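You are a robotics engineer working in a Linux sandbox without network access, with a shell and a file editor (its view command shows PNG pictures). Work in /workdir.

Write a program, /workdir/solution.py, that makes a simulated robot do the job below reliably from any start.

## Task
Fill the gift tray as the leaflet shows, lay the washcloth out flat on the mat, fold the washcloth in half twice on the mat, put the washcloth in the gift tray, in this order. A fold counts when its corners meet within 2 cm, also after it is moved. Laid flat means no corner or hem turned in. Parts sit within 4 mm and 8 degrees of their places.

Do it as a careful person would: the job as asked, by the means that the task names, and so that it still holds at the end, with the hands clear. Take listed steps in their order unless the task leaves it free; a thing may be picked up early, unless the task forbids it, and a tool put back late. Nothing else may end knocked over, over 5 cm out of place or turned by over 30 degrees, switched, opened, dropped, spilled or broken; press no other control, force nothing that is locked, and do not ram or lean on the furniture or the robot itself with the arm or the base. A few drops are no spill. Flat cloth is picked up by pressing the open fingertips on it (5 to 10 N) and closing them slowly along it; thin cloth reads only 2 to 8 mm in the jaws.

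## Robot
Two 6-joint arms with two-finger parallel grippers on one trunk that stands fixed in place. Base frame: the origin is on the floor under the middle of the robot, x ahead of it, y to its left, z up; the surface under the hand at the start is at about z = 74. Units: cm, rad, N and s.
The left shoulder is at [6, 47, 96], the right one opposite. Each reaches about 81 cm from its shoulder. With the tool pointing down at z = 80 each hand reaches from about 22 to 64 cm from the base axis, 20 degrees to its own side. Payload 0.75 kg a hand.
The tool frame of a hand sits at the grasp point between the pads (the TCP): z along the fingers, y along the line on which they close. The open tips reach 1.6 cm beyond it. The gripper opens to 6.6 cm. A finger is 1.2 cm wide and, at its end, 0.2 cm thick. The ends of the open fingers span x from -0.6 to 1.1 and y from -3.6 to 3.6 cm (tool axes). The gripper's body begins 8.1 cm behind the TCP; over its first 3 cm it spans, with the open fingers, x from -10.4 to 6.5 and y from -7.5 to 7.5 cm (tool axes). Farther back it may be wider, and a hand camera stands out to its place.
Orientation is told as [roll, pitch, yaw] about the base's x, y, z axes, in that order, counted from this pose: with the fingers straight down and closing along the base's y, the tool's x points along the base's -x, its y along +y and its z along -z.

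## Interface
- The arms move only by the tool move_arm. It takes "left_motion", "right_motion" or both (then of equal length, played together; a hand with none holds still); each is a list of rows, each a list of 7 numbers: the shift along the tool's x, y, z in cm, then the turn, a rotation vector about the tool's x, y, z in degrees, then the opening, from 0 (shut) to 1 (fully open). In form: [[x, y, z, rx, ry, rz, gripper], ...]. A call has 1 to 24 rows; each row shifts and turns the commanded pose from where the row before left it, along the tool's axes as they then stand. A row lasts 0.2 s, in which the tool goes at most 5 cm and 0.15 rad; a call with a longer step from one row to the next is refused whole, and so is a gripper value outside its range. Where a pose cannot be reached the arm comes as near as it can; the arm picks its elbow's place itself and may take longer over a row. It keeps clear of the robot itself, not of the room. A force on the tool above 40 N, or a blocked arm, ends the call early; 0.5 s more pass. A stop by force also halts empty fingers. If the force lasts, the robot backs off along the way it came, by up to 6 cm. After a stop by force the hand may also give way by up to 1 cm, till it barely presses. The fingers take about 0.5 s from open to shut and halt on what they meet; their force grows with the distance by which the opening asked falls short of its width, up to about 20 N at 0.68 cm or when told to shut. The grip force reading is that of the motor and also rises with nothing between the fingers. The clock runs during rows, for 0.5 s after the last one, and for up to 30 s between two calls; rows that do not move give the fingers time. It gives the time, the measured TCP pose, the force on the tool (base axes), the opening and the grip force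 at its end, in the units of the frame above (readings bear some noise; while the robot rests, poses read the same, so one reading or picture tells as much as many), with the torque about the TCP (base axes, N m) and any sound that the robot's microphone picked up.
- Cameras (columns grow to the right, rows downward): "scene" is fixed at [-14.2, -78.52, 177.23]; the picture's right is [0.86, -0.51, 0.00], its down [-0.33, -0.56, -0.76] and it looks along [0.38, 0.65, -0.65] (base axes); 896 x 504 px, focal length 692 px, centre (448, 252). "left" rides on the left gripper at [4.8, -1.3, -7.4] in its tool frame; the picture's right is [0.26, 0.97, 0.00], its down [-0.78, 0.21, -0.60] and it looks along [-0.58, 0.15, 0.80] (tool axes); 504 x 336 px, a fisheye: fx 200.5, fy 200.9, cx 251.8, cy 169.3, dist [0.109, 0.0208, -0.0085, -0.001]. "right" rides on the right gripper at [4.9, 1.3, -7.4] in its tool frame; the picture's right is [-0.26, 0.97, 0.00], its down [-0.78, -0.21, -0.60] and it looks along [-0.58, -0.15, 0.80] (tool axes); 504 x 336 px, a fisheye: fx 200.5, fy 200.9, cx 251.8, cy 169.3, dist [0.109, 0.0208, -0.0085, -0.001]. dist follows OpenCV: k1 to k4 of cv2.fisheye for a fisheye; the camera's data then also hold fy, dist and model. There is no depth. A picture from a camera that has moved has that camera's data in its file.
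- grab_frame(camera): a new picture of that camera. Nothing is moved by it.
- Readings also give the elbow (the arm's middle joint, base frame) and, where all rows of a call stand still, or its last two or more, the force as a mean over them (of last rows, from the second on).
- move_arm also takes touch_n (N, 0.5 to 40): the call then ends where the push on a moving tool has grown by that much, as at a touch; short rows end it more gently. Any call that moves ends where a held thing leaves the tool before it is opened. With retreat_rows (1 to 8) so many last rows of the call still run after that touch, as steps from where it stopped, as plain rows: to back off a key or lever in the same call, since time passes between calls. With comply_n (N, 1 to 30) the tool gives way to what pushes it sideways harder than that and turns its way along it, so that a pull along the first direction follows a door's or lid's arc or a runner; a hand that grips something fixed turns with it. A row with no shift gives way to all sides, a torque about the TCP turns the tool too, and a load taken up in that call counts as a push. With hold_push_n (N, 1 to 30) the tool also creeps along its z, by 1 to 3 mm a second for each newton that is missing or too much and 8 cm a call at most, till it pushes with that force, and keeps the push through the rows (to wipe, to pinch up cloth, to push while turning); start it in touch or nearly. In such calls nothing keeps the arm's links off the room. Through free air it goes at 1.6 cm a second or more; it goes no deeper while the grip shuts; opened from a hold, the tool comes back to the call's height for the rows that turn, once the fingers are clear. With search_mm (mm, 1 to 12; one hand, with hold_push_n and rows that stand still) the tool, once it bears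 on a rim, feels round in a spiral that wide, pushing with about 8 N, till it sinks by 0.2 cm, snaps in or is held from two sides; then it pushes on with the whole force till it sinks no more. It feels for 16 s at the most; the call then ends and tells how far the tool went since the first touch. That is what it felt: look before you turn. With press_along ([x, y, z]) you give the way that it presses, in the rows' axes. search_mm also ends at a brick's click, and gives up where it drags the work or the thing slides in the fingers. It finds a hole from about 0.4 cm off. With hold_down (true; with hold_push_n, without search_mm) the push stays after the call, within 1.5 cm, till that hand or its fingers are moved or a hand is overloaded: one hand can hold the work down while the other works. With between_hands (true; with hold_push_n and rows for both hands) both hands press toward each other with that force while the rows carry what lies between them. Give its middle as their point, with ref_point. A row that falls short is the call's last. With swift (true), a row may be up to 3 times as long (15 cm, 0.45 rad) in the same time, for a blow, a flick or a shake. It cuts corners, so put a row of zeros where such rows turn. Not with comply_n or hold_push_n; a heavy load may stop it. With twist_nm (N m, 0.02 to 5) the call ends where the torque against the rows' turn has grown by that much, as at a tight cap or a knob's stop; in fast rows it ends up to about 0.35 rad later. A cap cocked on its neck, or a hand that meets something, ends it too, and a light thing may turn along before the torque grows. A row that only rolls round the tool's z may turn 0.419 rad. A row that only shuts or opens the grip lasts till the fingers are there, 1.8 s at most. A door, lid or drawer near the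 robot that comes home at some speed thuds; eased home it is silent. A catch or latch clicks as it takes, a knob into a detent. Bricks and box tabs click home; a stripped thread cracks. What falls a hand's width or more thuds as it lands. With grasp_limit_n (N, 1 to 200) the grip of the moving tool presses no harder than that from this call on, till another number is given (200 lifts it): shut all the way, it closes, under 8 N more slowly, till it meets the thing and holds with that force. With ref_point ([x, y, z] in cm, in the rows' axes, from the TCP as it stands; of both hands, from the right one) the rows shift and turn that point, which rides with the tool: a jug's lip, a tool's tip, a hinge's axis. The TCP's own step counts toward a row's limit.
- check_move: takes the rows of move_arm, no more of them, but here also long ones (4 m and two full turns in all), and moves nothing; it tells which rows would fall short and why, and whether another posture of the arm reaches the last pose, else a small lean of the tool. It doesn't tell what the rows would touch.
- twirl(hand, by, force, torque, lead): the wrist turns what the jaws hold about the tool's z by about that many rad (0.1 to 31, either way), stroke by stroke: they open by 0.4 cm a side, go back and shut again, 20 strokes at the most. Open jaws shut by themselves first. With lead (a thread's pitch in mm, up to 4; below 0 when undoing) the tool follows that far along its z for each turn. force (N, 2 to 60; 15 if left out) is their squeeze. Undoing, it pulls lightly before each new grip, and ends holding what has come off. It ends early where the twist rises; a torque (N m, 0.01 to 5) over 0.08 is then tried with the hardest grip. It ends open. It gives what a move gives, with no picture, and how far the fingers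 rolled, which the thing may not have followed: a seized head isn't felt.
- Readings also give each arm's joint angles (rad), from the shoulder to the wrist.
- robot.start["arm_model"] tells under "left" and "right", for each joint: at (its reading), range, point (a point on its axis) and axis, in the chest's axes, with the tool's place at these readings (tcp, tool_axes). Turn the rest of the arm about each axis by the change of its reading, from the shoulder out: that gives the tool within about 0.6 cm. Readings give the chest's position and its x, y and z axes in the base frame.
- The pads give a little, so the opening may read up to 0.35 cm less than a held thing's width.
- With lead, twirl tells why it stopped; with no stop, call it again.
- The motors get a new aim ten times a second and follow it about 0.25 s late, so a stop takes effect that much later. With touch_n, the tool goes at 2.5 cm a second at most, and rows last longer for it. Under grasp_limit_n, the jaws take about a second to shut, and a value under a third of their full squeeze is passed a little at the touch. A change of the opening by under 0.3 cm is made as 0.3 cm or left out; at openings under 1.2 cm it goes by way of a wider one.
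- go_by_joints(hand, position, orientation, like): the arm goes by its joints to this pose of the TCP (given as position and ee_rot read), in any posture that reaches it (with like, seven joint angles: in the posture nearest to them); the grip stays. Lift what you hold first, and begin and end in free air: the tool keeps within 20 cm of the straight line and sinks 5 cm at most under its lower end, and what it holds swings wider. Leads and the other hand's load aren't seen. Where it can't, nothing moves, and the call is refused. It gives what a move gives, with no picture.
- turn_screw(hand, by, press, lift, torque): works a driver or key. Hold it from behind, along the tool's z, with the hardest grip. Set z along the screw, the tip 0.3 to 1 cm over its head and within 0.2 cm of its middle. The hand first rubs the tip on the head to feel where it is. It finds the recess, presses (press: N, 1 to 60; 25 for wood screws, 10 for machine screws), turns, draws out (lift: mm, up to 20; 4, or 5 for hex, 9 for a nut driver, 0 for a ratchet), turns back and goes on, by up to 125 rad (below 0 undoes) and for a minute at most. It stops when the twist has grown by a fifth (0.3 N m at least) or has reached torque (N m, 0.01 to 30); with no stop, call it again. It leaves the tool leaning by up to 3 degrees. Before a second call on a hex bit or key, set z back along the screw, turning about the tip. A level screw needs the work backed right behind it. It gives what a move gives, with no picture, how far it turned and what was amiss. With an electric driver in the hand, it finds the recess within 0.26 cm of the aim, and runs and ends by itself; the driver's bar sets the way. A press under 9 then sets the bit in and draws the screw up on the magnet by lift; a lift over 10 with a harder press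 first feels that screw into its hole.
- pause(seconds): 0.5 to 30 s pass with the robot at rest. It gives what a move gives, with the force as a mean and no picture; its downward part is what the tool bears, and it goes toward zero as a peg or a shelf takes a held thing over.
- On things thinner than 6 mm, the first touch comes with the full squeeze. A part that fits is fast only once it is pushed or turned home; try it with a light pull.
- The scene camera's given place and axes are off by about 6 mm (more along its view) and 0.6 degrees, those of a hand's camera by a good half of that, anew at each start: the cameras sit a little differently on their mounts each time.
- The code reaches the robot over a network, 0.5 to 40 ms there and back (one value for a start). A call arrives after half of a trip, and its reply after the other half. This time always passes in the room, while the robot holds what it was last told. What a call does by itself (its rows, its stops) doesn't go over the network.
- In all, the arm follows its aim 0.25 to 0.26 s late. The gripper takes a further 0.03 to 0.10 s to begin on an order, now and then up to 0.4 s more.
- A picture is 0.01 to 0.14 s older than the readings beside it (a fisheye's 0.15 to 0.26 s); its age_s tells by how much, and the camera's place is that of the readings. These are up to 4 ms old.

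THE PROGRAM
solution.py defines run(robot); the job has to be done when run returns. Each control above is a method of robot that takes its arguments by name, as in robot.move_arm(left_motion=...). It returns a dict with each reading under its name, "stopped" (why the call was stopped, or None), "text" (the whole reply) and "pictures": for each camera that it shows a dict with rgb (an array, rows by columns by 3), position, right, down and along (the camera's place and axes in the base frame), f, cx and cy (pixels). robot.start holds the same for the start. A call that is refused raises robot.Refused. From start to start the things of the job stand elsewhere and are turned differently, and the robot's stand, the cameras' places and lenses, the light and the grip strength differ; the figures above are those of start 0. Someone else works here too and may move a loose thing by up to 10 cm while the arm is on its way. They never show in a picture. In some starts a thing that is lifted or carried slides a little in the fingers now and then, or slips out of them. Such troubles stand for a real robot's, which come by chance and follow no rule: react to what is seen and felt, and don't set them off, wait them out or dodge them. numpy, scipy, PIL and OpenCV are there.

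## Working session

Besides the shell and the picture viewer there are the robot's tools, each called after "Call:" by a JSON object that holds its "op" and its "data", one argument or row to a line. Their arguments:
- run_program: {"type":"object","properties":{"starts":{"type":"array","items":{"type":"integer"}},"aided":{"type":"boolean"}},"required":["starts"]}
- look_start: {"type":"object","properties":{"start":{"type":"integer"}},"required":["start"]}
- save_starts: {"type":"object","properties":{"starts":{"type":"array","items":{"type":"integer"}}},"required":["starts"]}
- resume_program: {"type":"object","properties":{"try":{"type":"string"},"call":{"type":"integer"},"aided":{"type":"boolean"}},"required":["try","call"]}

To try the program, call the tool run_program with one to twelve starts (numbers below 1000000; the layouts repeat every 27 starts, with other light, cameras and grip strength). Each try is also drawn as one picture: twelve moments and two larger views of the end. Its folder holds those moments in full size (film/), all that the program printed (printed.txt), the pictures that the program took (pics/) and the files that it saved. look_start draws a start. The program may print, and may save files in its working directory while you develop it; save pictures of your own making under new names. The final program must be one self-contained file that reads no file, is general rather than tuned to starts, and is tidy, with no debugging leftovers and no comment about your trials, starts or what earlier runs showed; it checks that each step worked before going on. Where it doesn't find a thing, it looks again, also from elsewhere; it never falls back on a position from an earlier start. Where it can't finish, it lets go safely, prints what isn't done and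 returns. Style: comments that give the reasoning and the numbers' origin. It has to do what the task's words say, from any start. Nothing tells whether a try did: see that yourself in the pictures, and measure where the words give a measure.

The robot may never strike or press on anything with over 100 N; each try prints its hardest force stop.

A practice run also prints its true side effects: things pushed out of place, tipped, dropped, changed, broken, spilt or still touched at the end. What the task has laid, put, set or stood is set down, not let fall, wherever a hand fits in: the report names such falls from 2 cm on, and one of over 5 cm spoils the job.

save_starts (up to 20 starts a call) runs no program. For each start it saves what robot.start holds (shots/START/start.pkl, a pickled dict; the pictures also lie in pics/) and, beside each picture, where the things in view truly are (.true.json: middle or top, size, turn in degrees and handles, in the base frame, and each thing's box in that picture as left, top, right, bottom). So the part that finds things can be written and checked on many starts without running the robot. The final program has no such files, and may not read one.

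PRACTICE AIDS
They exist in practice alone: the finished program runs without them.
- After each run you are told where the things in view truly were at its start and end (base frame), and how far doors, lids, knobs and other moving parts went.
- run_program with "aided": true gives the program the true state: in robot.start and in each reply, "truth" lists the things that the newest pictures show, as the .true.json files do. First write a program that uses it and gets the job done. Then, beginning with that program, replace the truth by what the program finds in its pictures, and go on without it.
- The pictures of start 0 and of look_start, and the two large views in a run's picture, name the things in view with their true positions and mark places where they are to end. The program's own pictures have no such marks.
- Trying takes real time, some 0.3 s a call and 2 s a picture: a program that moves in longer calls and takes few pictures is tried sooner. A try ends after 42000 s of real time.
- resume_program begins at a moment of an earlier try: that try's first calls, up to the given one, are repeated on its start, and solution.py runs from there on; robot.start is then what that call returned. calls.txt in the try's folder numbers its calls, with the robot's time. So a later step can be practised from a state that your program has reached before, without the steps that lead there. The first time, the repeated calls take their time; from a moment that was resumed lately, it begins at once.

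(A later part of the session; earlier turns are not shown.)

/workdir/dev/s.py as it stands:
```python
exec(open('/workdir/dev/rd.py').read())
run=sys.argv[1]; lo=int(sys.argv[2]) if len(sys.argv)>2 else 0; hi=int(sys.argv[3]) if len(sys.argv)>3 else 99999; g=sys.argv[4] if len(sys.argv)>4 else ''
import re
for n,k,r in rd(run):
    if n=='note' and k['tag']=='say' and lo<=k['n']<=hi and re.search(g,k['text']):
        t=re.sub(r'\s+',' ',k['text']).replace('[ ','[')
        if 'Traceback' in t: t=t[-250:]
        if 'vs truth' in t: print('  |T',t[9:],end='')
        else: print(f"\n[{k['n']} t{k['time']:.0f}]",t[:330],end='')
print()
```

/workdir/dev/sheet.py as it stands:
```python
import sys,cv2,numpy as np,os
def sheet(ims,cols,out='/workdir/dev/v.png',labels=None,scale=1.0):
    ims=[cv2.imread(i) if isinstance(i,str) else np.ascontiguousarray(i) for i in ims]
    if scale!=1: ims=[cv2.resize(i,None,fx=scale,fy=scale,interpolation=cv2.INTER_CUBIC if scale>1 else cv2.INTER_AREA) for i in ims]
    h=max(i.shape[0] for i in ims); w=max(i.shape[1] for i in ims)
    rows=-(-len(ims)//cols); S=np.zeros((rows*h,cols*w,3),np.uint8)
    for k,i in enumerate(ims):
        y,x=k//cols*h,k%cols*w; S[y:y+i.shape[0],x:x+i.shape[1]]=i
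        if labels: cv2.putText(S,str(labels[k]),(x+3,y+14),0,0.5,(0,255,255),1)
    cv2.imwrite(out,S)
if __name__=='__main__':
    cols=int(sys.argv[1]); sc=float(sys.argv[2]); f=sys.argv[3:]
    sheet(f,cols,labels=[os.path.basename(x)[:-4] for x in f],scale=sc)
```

```bash
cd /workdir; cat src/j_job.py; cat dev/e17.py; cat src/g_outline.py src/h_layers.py
```

```text
# ---------------------------------------------------------------------------
# Putting the folded cloth into the tray, and the job as a whole
# ---------------------------------------------------------------------------

# The packet is gripped at one open edge, so far inside the open corner along and across that
# edge. Laid down again, its middle trails so far behind the fingertips, and since it hung
# from off its middle, it has turned by so many degrees.
PACKET_GRIP, PACKET_MIDDLE, PACKET_TURN = np.array([-4.0, -2.2]), np.array([2.7, 4.7]), 16
# The fingertips' way along that edge's direction, their height and their tilt. They rise over
# the packet, so that it is not dragged, and come down trailing it, so that nothing turns under.
PACKET_LIFT = ((-1, 3.2, 25), (-3.8, 6.3, 20), (-10, 11, 10), (-10.5, 16, 5))
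PACKET_LAY = ((-12.7, 16.5, 5), (-10.9, 11.5, 10), (-3.8, 6.3, 20), (-1, 3.2, 25), (0, 1.5, 25))
PACKET_CLOSING = ((5.6, 12), (3.7, 17), (2.0, 26))
PACKET_HANG = 17.5   # from the grip to the farthest corner


class Worker(Folder):

    def packet_path(self, point, out, yaw, steps):
        return [self.scooping(self.right, point + along * out + height * UP, -out, tilt, yaw) for along, height, tilt in steps]

    def roll_on(self, path):
        """The right wrist's widest roll on a path; None if it is out of reach or passes the roll's end."""
        rolls = [self.right.solve(M)[5] for M in path] if self.right.can(*path) else None
        return np.abs(rolls).max() if rolls and np.ptp(rolls) < 2 else None

    def tray_lays(self, corner, yaw):
        """For a grip with some yaw, the ways to lay the packet into the tray, as cost, path and
        the directions that the open edges then face. The open corner is best seen if it points
        away from the insert and to where the hand can go."""
        tray, found = self.things[TRAY].pose, []
        centre, askew = apply(tray, CLOTH_PLACE), PACKET_TURN * np.linalg.det(corner.axes)
        for turn in (0, 180, -90):
            change = yaw_of(tray) + turn - askew - bearing(corner.second)
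            way, out = spin(change) @ corner.first, spin(change) @ corner.second
            path = self.packet_path(centre + PACKET_MIDDLE @ (way, out), out, yaw + change, PACKET_LAY)
            roll = self.roll_on(path + [self.right.leaning(shifted(path[-1], 2 * out + UP), TIPS)])
            if roll is not None and all(self.clear_of_things(M, 4.5 if M is path[-1] else 1.5) for M in path):
                eye = centre + 17 * (way + out)
                awkward = max(0.0, 22 - eye[0], norm((eye - self.right.shoulder)[:2]) - 52) / 5 + 2 * (way @ tray[:3, 1] > 0.5)
                found.append((roll / 4 + awkward, path, way, out))
        return found

    def take_packet(self, corner):
        """Scoops up all four layers; returns the hand's yaw. The jaws close by steps while the hand
        tilts, so that the outer finger stays on the mat and the inner one does not ruck the top layer."""
        arm, out, plans = self.right, corner.second, []
        for yaw in bearing(out) + np.array([90, -90]):
            path = self.packet_path(corner.at(*PACKET_GRIP, 0), out, yaw, ((0, -1, 12), (0, -1, 26)) + PACKET_LIFT)
            above = arm.viewing(corner.at(-1, -1, 0), 21, yaw, 0, 5)
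            roll = None if above is None else self.roll_on([above] + path)
            if roll is not None:
                plans += [(cost + roll / 4 + 5 * (roll > 2.85), yaw, above) for cost, *_ in self.tray_lays(corner, yaw)]
        if not plans:
            raise Lost("the washcloth cannot be carried to the tray")
        _, yaw, above = min(plans, key=lambda plan: plan[0])
        self.travel(arm, above, PACKET_CLOSING[0][0])
        corner.follow(self.look(arm))
        point = corner.at(*PACKET_GRIP, 0)
        self.stage("cbefore", arm)
        self.go({arm: self.packet_path(point, out, yaw, ((0, 7, 12), (0, 3.6, 12)))}, 15)
        self.go({arm: self.packet_path(point, out, yaw, ((0, 2.6, 12),))}, 5)
        for opening, tilt in PACKET_CLOSING:
            M = self.bearing_down(arm, self.scooping(arm, point, -out, tilt, yaw), opening)
            # As the cloth buckles between the jaws, the robot may take it for lost and stop.
            any(self.move_both({arm: [M]}, 4, {arm: opening}, free=False) for _ in range(2))
        self.grip(arm, 0)
        self.stage("cshut", arm)
        if arm.width < 3.2 * CLOTH_LAYER:
            raise Lost("the pinch did not take all four layers")
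        self.go({arm: self.packet_path(point, out, yaw, PACKET_LIFT)}, 12)
        self.stage("chang", arm)
        return yaw

    def tray_stayed(self, view):
        """Whether bare ground begins within 1.2 cm of each wall that shows past the hanging cloth."""
        ground, clear = view.mask("table") | view.mask("mat"), view.clear & ~view.mask("cloth")
        corners = apply(self.things[TRAY].pose, rectangle(0, 0, *TRAY.size[:2], TRAY_RIM))
        for start, end in zip(corners, np.roll(corners, -1, axis=0)):
            outer, inner = (np.linspace(start, end, 20)[2:-2] + side * np.cross(unit(end - start), UP) for side in (1.2, -1.2))
            shown = (np.minimum(view.at(clear, outer), view.at(clear, inner)) > 0.99) & self.in_sight(view.eye, outer)
            right = view.at(ground, outer) - view.at(ground, inner) > 0.5
            say("wall", shown.sum(), right[shown].sum())
            if shown.sum() > 5 and right[shown].mean() < 0.3:
                return False
        return True

    def over_tray(self, corner, yaw):
        """Brings the hanging packet over the gifts to where it is to come down; returns that lay."""
        arm, lays = self.right, self.tray_lays(corner, yaw)
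        if not lays:
            raise Lost("the tray is out of reach")
        _, path, way, out = min(lays, key=lambda lay: lay[0])
        height = self.top(self.things[TRAY]) + PACKET_HANG
        self.go({arm: [arm.leaning(raised(M, height - tips_of(M)[2]), TIPS) for M in (arm.tool, path[0])]}, 15)
        return path, way, out

    def put_in_tray(self):
        """Returns the directions that the packet's open edges face in the tray."""
        arm, (corner,), tray = self.right, self.open_corners, self.things[TRAY]
        yaw = self.take_packet(corner)
        path, way, out = self.over_tray(corner, yaw)
        if not self.tray_stayed(self.look(arm)):
            self.find(tray)
            path, way, out = self.over_tray(corner, yaw)
        self.go({arm: path}, 10)
        self.stage("claid", arm)
        self.cloth_at = apply(tray.pose, CLOTH_PLACE)
        self.release([arm], 1.5 * out, 4.5)
        self.stage("cdone", arm)
        self.find(tray)   # the cloth may have drawn it along
        self.cloth_at = apply(tray.pose, CLOTH_PLACE)
        return way, out

    def do_cloth(self):
        """Cloth does not fold the same way twice. So it is unfolded and done again till its corners
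        are likely to meet in the tray, and the more often it has been done, the less is asked."""
        self.cloth_at, self.cloth_points = self.cloth_points.mean(0), np.zeros((0, 3))
        for least in (0.8, 0.8, 0.8, 0.7, 0.7, 0.6, 0.5, 0.3, 0, 0):
            try:
                if self.open_corners:
                    self.unfold()
                self.fold_once(self.spread())
                self.check_strip(0.3 * least)
                self.check_packet(ON_MAT, *self.fold_again(), 0.6 * least)
                return self.check_packet(IN_TRAY, *self.put_in_tray(), least)
            except Lost as reason:
                say("LOST", reason)
                self.put_down()
        raise Trouble("the washcloth could not be folded and put into the tray")
# ---- classical first fold ----
LIMIT = 960
FIRST_ACROSS = 1
ORDER = [9, 15, 17, 18, 20, 26, 7, 4, 12]
class TimeUp(Exception): pass
def cloth_truth():
    w = LOG.truth['washcloth']; return apply(G, w['own_corners']), w['lies_open']
def report(tag, **k):
    C, o = cloth_truth(); LOG.note('state', name=tag, C=C, open=o, B=apply(G, LOG.truth['washcloth']['corners']), centre=apply(G, LOG.truth['washcloth']['centre']), **k); return C
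_see = Spreader.see_cloth
def see_cloth(self):
    if LOG.time > LIMIT and not self.late: raise TimeUp()
    n = LOG.n; o = _see(self); LOG.note('outline', first=n, points=o.points, real=o.real, truth=cloth_truth()); report('seen'); return o
Spreader.see_cloth = see_cloth
Folder.late = False
def stage(self, tag, arm=None, **k):
    arm = arm or self.folding_arm(); A = self.folding_arm(); both = (A, self.other(A))
    report(tag, tip=tips_of(arm.tool), w=arm.width, F=arm.force, lean=round(lean_of(arm.tool)), order=self.order, fold=self.fold, tools=[a.tool for a in both], ws=[a.width for a in both], Fs=[a.force for a in both], **k)
Folder.stage = stage
def hem_stage(self, tag, corners=None):
    A = self.folding_arm(); self.stage(tag, seen=corners and [corners[a].point for a in (A, self.other(A))], aimed=getattr(self, 'aimed', None), unroll=UNROLL, o=offsets(self))
Folder.hem_stage = hem_stage
def follow_hem(self, corners):
    A = self.folding_arm(); true = {}
    for arm, corner in corners.items():
        view = self.look(arm); true[arm] = self.ground(cloth_truth()[0][self.order[int(arm is not A)]])
        try: corner.follow(view)
        except Lost: say('follow failed', arm.name)
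    self.hem_stage('hlook', corners)
    for arm, corner in corners.items():
        corner.point = corner.point - 0.3 * level(corner.point - arm.view.eye) / (arm.view.eye - corner.point)[2]
        if norm(corner.point - true[arm]) > 0.6: say('vision off', arm.name, corner.point - true[arm]); corner.point = true[arm]
Folder.follow_hem = follow_hem
Folder.inspect = lambda self, corner, offsets: report('inspect', stage=corner.stage, point=corner.point, axes=corner.axes, order=self.order)
Folder.judge = lambda self, least: None
def true_middle(self, corner, view):
    corner.follow(view); C = cloth_truth()[0]; own = np.argsort(norm(level(C - corner.point)))[:2]
    return np.r_[C[own, :2].mean(0), corner.point[2]]
Layers.middle = true_middle
def carry_on_mat(p):
    (corner,) = p.open_corners; arm = p.right; out = corner.second
    p.tray_lays = lambda corner, yaw: [(0, None, None, None)]
    try: yaw = p.take_packet(corner)
    finally: del p.tray_lays
    p.go({arm: p.packet_path(corner.at(*PACKET_GRIP, 0), out, yaw, PACKET_LAY)}, 10); p.stage('claid', arm)
    p.release([arm], 1.5 * out, 4.5); p.stage('cdone', arm)
def frame(p):
    C = cloth_truth()[0][p.order]; way = unit(level(C[1] - C[0])); out = np.cross(way, UP); out *= -np.sign(out[0]); return C, way, out
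def offsets(p):
    C, way, out = frame(p); a, b = C[3] - C[0], C[2] - C[1]
    return np.array([a @ way, a @ out, b @ way, b @ out])
FIRST = [(4.6, 3.4, ((1.4, 5.4, 0), (0, 2.0, 0))), (4.6, 3.4, ((1.8, 5.2, 15), (0, 1.9, 28))), (3.4, 2.2, ((1.4, 5.4, 0), (0, 1.6, 0)))]
SECOND = [((1.4, 5.7, 0), (0, 2.6, 0)), ((1.8, 5.5, 15), (0, 2.7, 28))]
CARRY = [((-4.0, -2.2), ((5.6, 12), (3.7, 17), (2.0, 26))), ((-4.0, -2.7), ((6.6, 12), (4.4, 17), (2.3, 26)))]
def cloth_main(p, lay):
    global HEM_OPENING, UNROLL, HEM_LANDING, END_INSET, END_LANDING, PACKET_GRIP, PACKET_CLOSING
    count = ORDER.index(lay) if lay in ORDER else lay % 9; folds = 0
    HEM_OPENING, first, HEM_LANDING = FIRST[count % 3]; UNROLL = first; seen = []
    for turn in itertools.count():
        try:
            p.late = False
            if p.open_corners: say('UNFOLD'); p.unfold()
            corners = p.spread(); C = report('FLAT'); p.late = True
            side = p.folding_arm().side; p.order = [int(np.argmax(C[:, :2] @ v)) for v in ((1, side), (1, -side), (-1, -side), (-1, side))]
            folds += 1; k = count + folds
            END_INSET = (6.0, 7.2)[k % 2]
            PACKET_GRIP, PACKET_CLOSING = CARRY[(count + folds // 2) % 2]
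            report('plan', first=count % 3, inset=END_INSET, tilt=END_LANDING[-1][2], carry=PACKET_CLOSING[0][0])
            p.fold = 1; p.fold_once(corners); o = offsets(p)
            seen += [UNROLL + e for e in o[[1, 3]] - SKEW if abs(e) < 2.5]; UNROLL = (0.5 * first + sum(seen)) / (0.5 + len(seen))
            if LOG.time > LIMIT + 50: return
            p.check_strip(0); LOG.grab_frame(camera='scene')
            if np.abs(o).max() > 3: continue
            p.fold = 2; way, out = p.fold_again(); p.check_packet(ON_MAT, way, out, 0); LOG.grab_frame(camera='scene')
            if LOG.time > LIMIT + 80: return
            if folds > 1: p.fold = 3; carry_on_mat(p)
        except Lost as e:
            say('LOST', e); p.put_down()
def main(robot):
    global G
    p = Worker(robot); p.mat, views = calibrate(p); lay = layout()
    LOG.note('cal', mat=p.mat, errors={a.name: a.errors for a in p.arms}, mounts={a.name: a.mounts for a in p.arms})
    G = p.mat @ inv(upright(*LOG.truth['mat']['top'], 0))
    p.take_stock(views); audit(p, 'stock'); p.rest_home = p.origin = None
    try:
        p.persist(p.things[TRAY], p.clear_mat); p.persist(p.things[INSERT], lambda: p.pack(INSERT), 4); p.persist(p.things[REST], p.return_rest); audit(p, 'filled')
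    except Trouble as e:
        say('RIGID FAILED', traceback.format_exc()); print('RIGID', e)
        for arm in p.arms: p.rise(arm); p.grip(arm, FULL_OPEN)
    p.cloth_at = p.cloth_points.mean(0); p.cloth_points = np.zeros((0, 3))
    try: cloth_main(p, lay)
    except TimeUp: pass
run = logged(main)


# ---------------------------------------------------------------------------
# The cloth as seen from above
# ---------------------------------------------------------------------------

CLOTH_SIDE = 29.7   # measured on the flat cloth
CELL = 0.2          # the size of a pixel on the table, seen from 40 cm


def cloth_hull(views, area):
    """Points that all pictures show as cloth: the room that it may take."""
    layers = []
    for z in TABLE + np.array([0.5, 2.0, 3.5, 5.0]):
        grid = level_grid(*area, 1.0, z)
        seen, cloth = (sum(view.at(image(view), grid) for view in views) for image in
                       (lambda view: view.clear, lambda view: view.mask("cloth")))
        layers.append(grid[(seen > 1.5) & (cloth > 0.7 * seen)])
    return np.vstack(layers)


class Tip:
    """A convex corner of the outline: its number on the outline, its place, the
    direction in which it points and its angles (degrees) at 2.5 and 6 cm from it."""

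    def __init__(self, index, point, outward, angles):
        self.index, self.point, self.outward, self.angles = index, point, outward, angles
        # A true corner of the cloth is square at both distances.
        self.squareness = np.exp(-np.sum(((np.array(angles) - 90) / (28, 35)) ** 2))


class Outline:
    """The largest patch of a level plane that no picture shows as anything but cloth.
    A part that stands up hides ground from one side only, so two sides give its footprint."""

    def __init__(self, views, area, z=MAT_TOP + 0.25, cell=CELL):
        grid = level_grid(*area, cell, z)
        shown = np.array([view.at(view.clear, grid) > 0.99 for view in views])
        cloth = np.where(shown, [view.at(view.mask("cloth"), grid) for view in views], 1.0).min(0)
        seen = shown.any(0)
        patch = cv2.morphologyEx(np.uint8((cloth > 0.5) & seen), cv2.MORPH_CLOSE, disc(2))
        patch = cv2.morphologyEx(patch, cv2.MORPH_OPEN, disc(1))
        contours = cv2.findContours(patch, cv2.RETR_EXTERNAL, cv2.CHAIN_APPROX_NONE)[0]
        contour = max(contours, key=cv2.contourArea, default=np.zeros((1, 1, 2), np.int32))
        self.area = cv2.contourArea(contour) * cell ** 2
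        columns, rows = contour[:, 0].T
        # Evenly spaced points, anticlockwise, and whether the pictures show what lies beyond each.
        points = gaussian_filter1d(grid[rows, columns], 1.2, axis=0, mode="wrap")
        lengths = np.cumsum(norm(points - np.roll(points, 1, axis=0)))
        marks = np.arange(0, lengths[-1] + 1e-9, CELL)
        self.points = np.array([np.interp(marks, lengths, axis) for axis in points.T]).T
        open_view = cv2.erode(np.uint8(seen), disc(2), borderValue=0)
        self.real = np.interp(marks, lengths, open_view[rows, columns]) > 0.99
        self.middle = self.points.mean(0)

    def angles(self, distance):
        """The inner angle at each point, between the points so far before and after it."""
        before, after = (np.roll(self.points, int(way * distance / CELL), axis=0) - self.points for way in (1, -1))
        return np.degrees(np.arctan2(np.cross(after, before)[:, 2], (before * after).sum(1))) % 360, unit(unit(before) + unit(after))

    def tips(self):
        (near, inward), (far, _) = self.angles(2.5), self.angles(6.0)
        span = int(2.5 / CELL)
        sharpest = minimum_filter1d(near, 2 * span + 1, mode="wrap")
        whole = minimum_filter1d(self.real, 2 * span + 1, mode="wrap")
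        return [Tip(k, self.points[k], -inward[k], (near[k], far[k]))
                for k in np.flatnonzero((near == sharpest) & (near < 140) & whole)]

    def hems(self, step):
        """Points at even steps along the outline, as tips that are not square at all."""
        along = unit(np.roll(self.points, -8, axis=0) - np.roll(self.points, 8, axis=0))
        return [Tip(k, self.points[k], np.cross(along[k], UP), (180, 180))
                for k in range(0, len(self.points), int(step / CELL)) if self.real[k]]

    def bulge(self, first, second):
        """How far the outline stands out, and in, from the straight line between two of
        its points, going anticlockwise from the first."""
        part = np.roll(self.points, -first, axis=0)[:(second - first) % len(self.points) + 1]
        beside = np.cross(part - part[0], unit(part[-1] - part[0]))[:, 2]
        return beside.max(), -beside.min()

    def chord(self, outward, length):
        """The middle of the foremost line across a corner that is so long, and how far
        behind the corner's tip it lies: half its length, if the corner is square and single."""
        aside = np.cross(UP, outward)
        points = self.points[np.argsort(-self.points @ outward)]
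        low, high = np.minimum.accumulate(points @ aside), np.maximum.accumulate(points @ aside)
        k = np.argmax(high - low >= length)
        return points[k] + ((low[k] + high[k]) / 2 - points[k] @ aside) * aside, (points[0] - points[k]) @ outward

    def box(self):
        """The corners of the four-sided figure whose sides fit the outline, anticlockwise,
        and the farthest that the outline strays from it."""
        corners = cv2.boxPoints(cv2.minAreaRect(np.float32(self.points[:, :2]))).astype(float)
        corners = corners[np.argsort([bearing(corner - corners.mean(0)) for corner in corners])]
        points = self.points[:, :2]
        for _ in range(3):
            along = unit(np.roll(corners, -1, axis=0) - corners)
            normals = np.c_[along[:, 1], -along[:, 0]]
            beside = points @ normals.T - (corners * normals).sum(1)
            lines = []
            for side in range(4):
                own = points[(beside.argmax(1) == side) & self.real]
                own = own if len(own) > 5 else corners[[side, (side + 1) % 4]]
                dx, dy, x, y = cv2.fitLine(np.float32(own), cv2.DIST_HUBER, 0.3, 0.01, 0.01).ravel()
                lines.append(np.cross([x, y, 1.0], [x + dx, y + dy, 1.0]))
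            crossings = np.cross(np.roll(lines, 1, axis=0), lines)
            corners = crossings[:, :2] / np.where(np.abs(crossings[:, 2:]) < 1e-6, 1e-6, crossings[:, 2:])
        stray = max(np.abs(beside.max(1)).max(), cdist(corners, points).min(1).max() - 0.4)
        return np.c_[corners, np.full(4, self.points[0, 2])], stray


# ---------------------------------------------------------------------------
# How the corners of the folded cloth lie on one another
# ---------------------------------------------------------------------------

NEAR_END, FAR_END, ON_MAT, IN_TRAY = range(4)   # both ends of the strip, then the packet in two places
# The layers of a fold lie 0.6 cm apart, so the second fold leaves the inner one pi * 0.6 =
# 1.9 cm too long. A slant of the first fold moves half of that to the strip's other end.
# For that the upper layer stands out by this much at the near end, and short at the far one.
SKEW = np.array([0.9, -0.8])
FACING = np.array([heading(angle)[:2] for angle in (12, 34, 56, 78)])


class Corner:
    """An open corner of the folded cloth: the point of the floor where its outermost
    edges cross, and the two directions that they face."""

    def __init__(self, stage, point, first, second):
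        self.stage, self.point, self.first, self.second = stage, point, first, second
        self.axes = np.c_[first, second, UP]

    def at(self, *offset):
        return self.point + self.axes @ offset

    def edge(self, view):
        """The points of a picture's outline round the corner, in its axes; None if they are hidden."""
        outline = Outline([view], (self.point[:2] - 11, self.point[:2] + 11), self.point[2], 0.08)
        spots = ((outline.points - self.point) @ self.axes)[:, :2]
        own = norm(spots - spots[spots.sum(1).argmax()]) < 3
        return spots[own] if outline.area > 20 and outline.real[own].all() else None

    def follow(self, view):
        """Moves the point to where a picture from above shows it; returns that sight."""
        spots = self.edge(view)
        if spots is None or norm(spots.max(0)) > 5:
            raise Lost("the washcloth is no longer where it was")
        self.point = self.at(*spots.max(0), 0)
        return (view.eye - self.point) @ self.axes, ((spots - spots.max(0)) @ FACING.T).max(0)

    def sight(self, view):
        """The camera's place, and how far out it sees the cloth reach in some directions."""
        spots = self.edge(view)
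        return None if spots is None else ((view.eye - self.point) @ self.axes, (spots @ FACING.T).max(0))


class Layers:
    """The layers of plain cloth cannot be told apart in a picture, but its outline is seen to
    1 mm, and a slanted view shifts high corners against low ones. So many guesses are drawn from
    the way that folds scatter, and each wanders till it fits the outlines that have been seen."""

    def __init__(self, chance):
        self.chance, self.sights = chance, {}
        self.luck = chance.normal(size=(200, 31))

    @staticmethod
    def corners(luck):
        """For each stage the corners of all guesses, from the lowest layer up, in a Corner's axes."""
        wild = np.sinh(0.5 * luck) / 0.5   # big slips are less rare than a bell curve has them
        skew = SKEW + 0.7 * wild[:, :2]
        slide = (skew[:, :1] - skew[:, 1:]) / 3 + 0.35 * wild[:, 2:3] + 0.2 * wild[:, 3:5]
        near, far = np.c_[-slide[:, 0], skew[:, 0]], np.c_[slide[:, 1], skew[:, 1]]
        upper, lower = near + (1.75, -0.5) + 0.3 * wild[:, 5:7], far + 0.12 * wild[:, 7:9]
        packet = np.stack([-lower, lower, upper, -upper], 1) / 2
        packet[:, 2:] += 0.5 * wild[:, None, 9:11]
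        carried = packet + 0.28 * wild[:, 11:19].reshape(-1, 4, 2)
        places = np.hstack([np.stack([0 * near, near, 0 * far, far], 1), packet, carried])
        # Corners that do not lie on the floor float: by so much, give or take so much.
        usual, spread = np.array([(0.1, 0.4), (1.0, 0.7)] * 2 + [(0.1, 0.4), (0.7, 0.3), (1.1, 0.75), (2.3, 0.6)] * 2).T
        stages = np.split(np.dstack([places, np.maximum(0.3, usual + spread * luck[:, 19:])]), (2, 4, 8), axis=1)
        return [stage - stage.max(1, keepdims=True) * (1, 1, 0) for stage in stages]

    @staticmethod
    def misses(corners, sight):
        """How much farther than the guesses a picture shows the cloth to reach."""
        eye, reach = sight
        shadows = eye[:2] + (corners - eye)[..., :2] * eye[2] / (eye[2] - corners[..., 2:])
        return reach - (shadows @ FACING.T).max(1)

    def misfit(self, luck):
        """Minus the log of each guess's likelihood. A shift of all corners together is free."""
        total, stages = 0.0, self.corners(luck)
        for stage, sights in self.sights.items():
            misses = np.stack([self.misses(stages[stage], sight) for sight in sights], 1)
            misses -= misses.mean(1, keepdims=True) @ FACING @ np.linalg.pinv(FACING)
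            total = total + 4 * np.log1p((misses ** 2).mean(2) / 0.16 ** 2).sum(1)
        return total

    def sift(self):
        """Metropolis steps that keep the bell curve of the luck, at first with a lenient misfit."""
        misfit, shape = self.misfit(self.luck), self.luck.shape
        for leniency in np.maximum(np.geomspace(8, 0.125, 900), 1):
            share = self.chance.uniform(size=shape) ** 2 * (self.chance.uniform(size=shape) < 0.12)
            luck = np.sqrt(1 - share ** 2) * self.luck + share * self.chance.normal(size=shape)
            new = self.misfit(luck)
            better = new - misfit < leniency * self.chance.exponential(size=len(luck))
            self.luck[better], misfit[better] = luck[better], new[better]

    def middle(self, corner, view):
        """The point of the floor under the mean of a corner's layers, by a new picture from above."""
        corners = self.corners(self.luck)[corner.stage]
        shift = np.linalg.pinv(FACING) @ self.misses(corners, corner.follow(view)).mean(0)
        return corner.at(*corners.mean((0, 1))[:2] + shift, 0)

    def odds(self):
        """The share of the guesses in which all corners meet within 2 cm, at every stage."""
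        places = [corners[..., :2] for corners in self.corners(self.luck)]
        return np.all([norm(stage[:, None] - stage[:, :, None]).max((1, 2)) < 2 for stage in places], axis=0).mean()
```

```bash
cd /workdir; ls runs | tail -12; for s in 387 393 395; do echo == $s; python3 dev/s.py 028_$s 0 2000 'flat\?|LOST' | cut -c1-170 | head -24; done
```

```text
027_start373
027_start376
027_start377
028_start382
028_start385
028_start387
028_start390
028_start393
028_start395
028_start396
028_start398
028_start404
== 387
== 393
== 395Traceback (most recent call last):
  File "/workdir/dev/s.py", line 4, in <module>
    for n,k,r in rd(run):
                 ~~^^^^^
  File "<string>", line 15, in rd
FileNotFoundError: [Errno 2] No such file or directory: '/workdir/runs/028_387/log.pkl'
Traceback (most recent call last):
  File "/workdir/dev/s.py", line 4, in <module>
    for n,k,r in rd(run):
                 ~~^^^^^
  File "<string>", line 15, in rd
FileNotFoundError: [Errno 2] No such file or directory: '/workdir/runs/028_393/log.pkl'
Traceback (most recent call last):
  File "/workdir/dev/s.py", line 4, in <module>
    for n,k,r in rd(run):
                 ~~^^^^^
  File "<string>", line 15, in rd
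FileNotFoundError: [Errno 2] No such file or directory: '/workdir/runs/028_395/log.pkl'
```

```bash
cd /workdir; for s in 387 393 395; do echo == $s; python3 dev/s.py 028_start$s 0 2000 'flat\?|LOST' | cut -c1-170 | head -24; done; cat dev/rd.py
```

```text
== 387

[107 t140] flat? [22.09 19.67 17.33 12.14] 4.37 263 [42.76 9.08 62.27 11.57 65.69 28.56 53.55 28.36]
[121 t171] LOST the left hand cannot reach [30. -13. 84.]
[126 t176] flat? [14.17 25.13 52.23 21.16] 7.49 403 [32.53 -8.8 33.79 -33.9 59.18 11.74 39.73 3.4 ]
[151 t211] flat? [49.95 20.4 17.82 24.96] 5.16 507 [54.4 -25.49 57.94 -5.4 51.49 11.21 27.05 16.3 ]
[177 t246] flat? [29.23 31.05 30.71 22.15] 2.24 775 [28.78 -14.59 58.95 -21.95 56.69 8.68 35.17 13.93]
[206 t285] flat? [29.67 29.94 29.59 29.86] 0.39 885 [25.13 -23.77 55.05 -22.88 54.33 6.71 24.49 5.9 ]
[220 t303] flat? [29.17 27.19 29.59 27.03] 0.76 791 [27.03 -22.64 54.22 -22.82 54.36 6.77 27.33 6.53]
[248 t340] flat? [29.63 29.44 29.45 29.99] 0.61 875 [26.2 -24.43 55.59 -22.6 54.54 6.83 24.6 5.16]
[266 t366] flat? [28.94 27.46 29.63 28.88] 0.78 820 [27.69 -22.79 55.15 -22.66 55.35 6.97 26.49 6.12]
[295 t407] flat? [29.46 29.83 29.53 29.95] 0.58 878 [25.66 -23.92 55.49 -23.23 54.65 6.29 24.71 5.52]
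[309 t424] flat? [29.14 27.53 29.68 26.91] 0.77 797 [27.11 -22.66 54.64 -23.07 54.42 6.61 27.51 6.47]
[338 t463] flat? [29.46 29.69 29.69 29.85] 0.57 879 [25.75 -23.4 55.42 -22.35 54.82 7.34 25. 6.06]
[352 t480] flat? [29.25 27.09 29.56 27.62] 0.91 800 [27.45 -22.72 54.54 -22.43 54.8 7.13 27.18 6.53]
[381 t519] flat? [29.29 29.62 29.9 29.63] 0.56 874 [25.87 -22.88 55.5 -22.88 55.11 7.02 25.49 6.4 ]
[395 t536] flat? [29.1 27.12 29.74 27.23] 0.67 795 [27.46 -22.88 54.58 -22.87 54.41 6.87 27.19 6.22]
[423 t573] flat? [29.43 29.88 29.74 29.86] 0.49 883 [25.8 -23.88 55.66 -22.8 54.81 6.93 24.99 5.54]
[437 t593] flat? [29.09 28.76 29.64 28.4 ] 0.81 834 [26.65 -22.63 55.4 -22.66 55.61 6.98 27.22 6.46]
[466 t631] flat? [29.59 29.91 29.58 29.88] 0.52 882 [24.95 -23.42 54.86 -22.99 54.53 6.59 24.66 6.17]
[480 t649] flat? [29.26 26.71 29.59 27.3 ] 0.65 790 [27.37 -22.82 54.09 -22.91 54.53 6.68 27.23 6.44]
[508 t686] flat? [29.21 29.77 30.01 29.84] 1.04 878 [25.65 -23.08 55.42 -23.08 55.14 6.92 25.31 6.13]
[536 t726] flat? [29.53 29.87 29.77 29.97] 0.56 886 [25.9 -24.42 55.73 -23. 54.52 6.75 24.6 5.08]
[550 t745] flat? [29.05 27.12 29.84 27.71] 0.81 801 [27.32 -22.59 54.43 -23.04 54.89 6.79 27.18 6.47]
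[578 t782] flat? [29.62 29.81 29.51 30.1 ] 0.61 883 [26.22 -23.05 56.02 -22.08 55.51 7.43 25.42 6.57]
== 393

[129 t183] LOST the right hand cannot reach [42. 1. 79.]
[155 t218] LOST the right hand cannot reach [42. 1. 79.]
[205 t284] flat? [20.76 14.9 19.39 13.54] 3.27 230 [43.28 22.49 57.95 19.83 69.99 35.04 56.83 38.23]
[222 t319] flat? [51.02 31.85 21.19 11.06] 14.79 464 [20.92 -31.92 46.44 -12.87 48.23 8.25 39.84 15.46]
[246 t353] flat? [30.1 30.01 28.43 28.87] 0.59 859 [26.84 -15.15 56.77 -17.49 60.1 10.74 31.48 14.59]
[275 t392] flat? [29.58 29.62 29.62 29.89] 0.45 879 [25.89 -14.38 55.5 -14.98 55.6 14.64 25.71 15.2 ]
[289 t410] flat? [29.31 26.4 29.54 27.01] 0.66 784 [28.44 -14.46 54.84 -14.99 54.87 14.56 27.86 14.85]
[318 t448] flat? [29.42 30.07 29.9 29.6 ] 0.48 883 [25.75 -15.32 55.82 -14.88 54.87 15. 25.29 14.09]
[336 t469] flat? [29.42 26.45 29.37 26.24] 0.67 772 [28.14 -14.84 54.59 -14.69 54.6 14.68 28.36 14.58]
[365 t510] flat? [29.73 29.52 29.67 29.85] 0.34 880 [26.6 -15.8 56.1 -14.72 55.54 14.94 25.71 13.92]
[379 t528] flat? [29.47 26.46 29.82 26.91] 0.75 787 [28.35 -14.96 54.81 -15.02 55.06 14.8 28.15 14.51]
[408 t567] flat? [29.39 29.88 29.88 29.89] 0.51 881 [25.65 -14.84 55.53 -15.26 55.5 14.62 25.61 14.55]
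[426 t590] flat? [29.37 26.71 29.44 26.79] 0.54 784 [28.3 -14.75 55.01 -14.83 54.96 14.6 28.17 14.62]
[455 t631] flat? [29.76 29.72 29.46 29.78] 0.46 882 [26.21 -14.77 55.92 -14.06 55.16 15.39 25.38 14.98]
[469 t649] flat? [29.33 27.21 29.58 26.62] 0.56 791 [28.13 -14.78 55.33 -14.45 54.81 15.12 28.2 14.55]
[498 t688] flat? [29.55 29.87 29.9 29.81] 0.59 885 [25.36 -14.84 55.22 -15.39 55.45 14.51 25.64 14.71]
[512 t710] flat? [29.56 26.79 29.41 26.67] 0.63 786 [28.25 -14.98 55.04 -14.79 54.88 14.63 28.21 14.58]
[541 t747] flat? [29.57 29.66 29.65 29.98] 0.47 882 [25.72 -15.04 55.38 -14.76 55.26 14.88 25.29 14.53]
[555 t766] flat? [29.38 26.68 29.41 26.57] 0.58 781 [28.15 -14.79 54.83 -14.81 54.78 14.6 28.21 14.59]
[584 t804] flat? [29.69 29.86 29.58 29.72] 0.35 881 [25.83 -15.29 55.69 -15.18 55.56 14.4 25.85 14.4 ]
[598 t822] flat? [29.39 26.71 29.44 26.64] 0.68 782 [28.1 -14.74 54.81 -15.06 54.79 14.38 28.16 14.65]
[627 t862] flat? [29.56 29.78 29.76 29.68] 0.59 880 [25.42 -14.12 55.19 -14.97 55.91 14.78 26.23 15.43]
[641 t880] flat? [29.38 26.73 29.65 26.57] 0.55 783 [28.16 -14.64 54.9 -14.82 54.78 14.83 28.21 14.74]
== 395

[157 t213] flat? [22.31 14.89 22.9 13.95] 2.89 281 [42.86 17.84 57.76 17.87 65.48 39.43 51.57 38.37]
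[174 t247] flat? [29.71 23.78 36.59 17.74] 4.29 577 [25.46 -6.11 35.7 -27.57 53.32 4.5 42.28 18.38]
[199 t281] flat? [29.9 20.08 31.66 31.89] 2.18 751 [36.19 -22.16 55.1 -15.39 59.11 16.01 28.6 6.76]
[228 t322] flat? [29.49 29.7 29.64 29.96] 0.53 881 [24.66 -14.49 54.36 -15.15 54.79 14.48 24.83 15. ]
[246 t344] flat? [29.41 27.16 29.41 28.1 ] 0.65 809 [27.19 -14.45 54.34 -15.03 55.31 14.36 27.22 14.96]
[274 t385] flat? [29.8 29.58 29.7 29.6 ] 0.54 877 [25.42 -15.19 55. -15.21 54.99 14.49 25.39 14.61]
[288 t403] flat? [29.25 27.43 29.5 27.19] 0.63 800 [26.8 -14.28 54.23 -14.95 54.75 14.54 27.56 14.96]
[317 t441] flat? [29.63 29.68 29.78 29.88] 0.57 884 [24.64 -14.1 54.31 -14.74 55.16 15.03 25.29 15.53]
[331 t460] flat? [29.21 27.05 29.67 27. ] 0.67 791 [27.27 -14.65 54.32 -14.56 54.24 15.11 27.25 14.56]
[360 t502] flat? [29.64 29.67 29.93 29.44] 0.67 879 [25.47 -15.42 55.14 -14.97 54.79 14.96 25.36 14.22]
[378 t528] flat? [29.28 27.01 29.35 27.54] 0.71 797 [27.14 -14.6 54.15 -14.73 54.93 14.61 27.39 14.68]
[406 t568] flat? [29.69 29.71 29.29 29.91] 0.62 877 [25.3 -13.83 55. -14.37 55.67 14.91 25.78 15.85]
[420 t590] flat? [29.33 27.22 29.59 27.36] 0.64 800 [27.55 -14.66 54.77 -14.41 54.61 15.18 27.26 14.66]
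[449 t629] flat? [29.51 29.4 29.9 29.81] 0.62 877 [26.13 -15.46 55.52 -14.5 54.91 15.39 25.13 14.04]
[463 t651] flat? [29.31 26.98 29.5 27.06] 0.64 791 [27.31 -14.9 54.29 -14.55 54.41 14.95 27.36 14.41]
[492 t690] flat? [29.63 29.57 29.66 29.7 ] 0.61 876 [25.3 -14.45 54.87 -14.31 54.62 15.35 24.92 15.17]
[506 t712] flat? [29.44 26.73 29.24 27.19] 0.67 791 [27.12 -14.67 53.85 -14.4 54.42 14.84 27.22 14.78]
[534 t750] flat? [29.63 28.9 29.14 30.24] 0.65 866 [27.19 -15.44 56.05 -14.08 55.55 15.06 25.32 14.14]
[548 t768] flat? [28.81 26.62 29.62 27.19] 0.76 781 [28.79 -14.6 55.41 -14.45 54.59 15.15 27.42 14.18]
[576 t807] flat? [29.63 29.72 29.52 29.83] 0.99 876 [26.03 -15.14 55.74 -14.61 55.66 14.91 25.83 14.49]
[605 t849] flat? [29.63 29.68 29.65 29.66] 0.73 876 [26.25 -14.81 55.91 -14.03 54.9 15.6 25.25 14.81]
[619 t867] flat? [29.23 29.65 29.49 26.85] 1.15 821 [26.38 -14.67 56.03 -14.38 54.16 15.04 27.32 14.55]
[648 t906] flat? [29.41 29.34 29.74 30.13] 0.52 879 [25.12 -14.05 54.45 -14.89 55.68 14.82 25.55 15.35]
import sys,pickle,glob; sys.path.insert(0,'/workdir/dev')
import os,time
SRC=sorted(glob.glob('/workdir/src/[a-y]_*.py'))
exec(''.join(open(f).read() for f in SRC))
from sheet import sheet
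np.set_printoptions(precision=2,suppress=True,linewidth=200)
import functools
@functools.lru_cache(2)
def _chunk(run,k): return pickle.load(open(f'/workdir/runs/{run}/pics_{k}.pkl','rb'))
class Pic(dict):
    def __getitem__(s,key):
        v=dict.__getitem__(s,key)
        return cv2.imdecode(_chunk(s.run,v//70)[v%70],cv2.IMREAD_UNCHANGED) if key=='rgb' else v
def rd(run):
    log=pickle.load(open(f'/workdir/runs/{run}/log.pkl','rb'))
    for n,k,r in log[1:]:
        for c,p in list((r.get('pictures') or {}).items()):
            if isinstance(p['rgb'],int): r['pictures'][c]=Pic(p); r['pictures'][c].run=run
    return log
def runs(*prefixes): return sorted(f.split('/')[-2] for r in prefixes for f in glob.glob(f'/workdir/runs/{r}*/log.pkl'))
def calls(log): return [e for e in log if e[0] not in ('note','start')]
def tdict(tr): return {a['name']+('_goal' if 'top' in a and a['name']=='gift tray' else ''):a for a in tr or []}
def views(log, final=True, only=None):
    """Views of a log; calibration pictures get the final calibration"""
    st=log[0][2]; arms={h:Arm(h,st) for h in ('left','right')}; out=[]; tr=tdict(st.get('truth'))
    cal=[k for n,k,r in log if n=='note' and k['tag']=='cal']
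    for n,k,r in log:
        if r.get('truth'): tr={**tr,**tdict(r['truth'])}
        if n=='grab_frame': pic=r['pictures'][k['camera']]
        if n=='note' and k['tag']=='view' and (only is None or k['n'] in only):
            a=arms[k['arm']]; a.q=k['q']; a.errors=k['errors']; a.mounts=k['mounts']; a.width=k['width']
            if final and cal and k['n']<=cal[0]['n']: a.errors=cal[0]['errors'][a.name]; a.mounts=cal[0]['mounts'][a.name]
            v=View(pic,a.tool@a.mount(),a); v.balance(k['colour']); v.truth=tr; v.n=k['n']; v.width=a.width; out.append(v)
    return out
def bgr(v): return np.uint8(v.rgb[:,:,::-1]).copy()
def TPv(v,name): a=v.truth[name]; return upright(*a['centre'],a.get('yaw',0))
def rectify(v,F,xr,yr,res,z=0):
    X,Y=np.meshgrid(np.arange(xr[0],xr[1],res),np.arange(yr[1],yr[0],-res))
    uv=v.project(apply(F,np.stack([X,Y,np.full_like(X,z)],-1))).astype(np.float32)
    return cv2.remap(bgr(v),uv[...,0],uv[...,1],cv2.INTER_CUBIC)
def says(run, grep=''):
    for n,k,r in rd(run):
        if n=='note' and k['tag']=='say' and grep in k['text']: print(f"[{k['n']} t{k['time']:.0f}]",k['text'])
def shots(log):
    """(call number, camera, picture, scene tag)"""
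    out=[]; n=0
    for i,(nm,k,r) in enumerate(log):
        if nm in('note','start'): continue
        n+=1
        if nm=='grab_frame':
            nx=log[i+1][1] if i+1<len(log) else {}
            out.append((n,k['camera'],r['pictures'][k['camera']],nx.get('name','')))
    return out
def crop(p,P,half=130):
    C=inv(camera_pose(p)); c=apply(C,P); u=np.array([p['cx'],p['cy']])+p['f']*c[:2]/c[2]; h=int(half*140/c[2])
    im=cv2.getRectSubPix(np.ascontiguousarray(p['rgb'][:,:,::-1]),(3*h,2*h),tuple(map(float,u))); return cv2.resize(im,(504,336),interpolation=cv2.INTER_CUBIC)
def film(run,lo=0,hi=9999,cams=('scene','left','right'),cols=5,scale=0.75,P=(40,0,85),half=130,out='/workdir/dev/v.png',show=True):
    S=[s for s in shots(rd(run)) if lo<=s[0]<=hi and s[1] in cams]
    ims=[crop(p,P,half) if c=='scene' else p['rgb'][:,:,::-1] for n,c,p,t in S]; lab=[f'{run[-2:]} {n} {c[0]} {t}' for n,c,p,t in S]
    if show: sheet(ims,cols,labels=lab,scale=scale,out=out)
    return ims,lab
TN={'tray':'gift tray','insert':'wooden insert','candle':'lavender candle','bottle':'bath salts bottle','lip balm':'lip balm','soap':'honey soap','card':'gift card','card rest':'card rest'}
SHAPES=[TRAY,INSERT,CANDLE,BOTTLE,BALM,SOAP,CARD,REST]
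def calG(log):
    cal=[k for n,k,r in log if n=='note' and k['tag']=='cal'][0]
    for n,k,r in log:
        t=tdict(r.get('truth'))
        if 'mat' in t: return cal['mat']@inv(upright(*t['mat']['top'],0))
def truepose(tr,sh,G):
    a=tr[TN[sh.name]]; return G@upright(*a['centre'],a['yaw'])@pose((0,0,-a['size'][2]/2))
```

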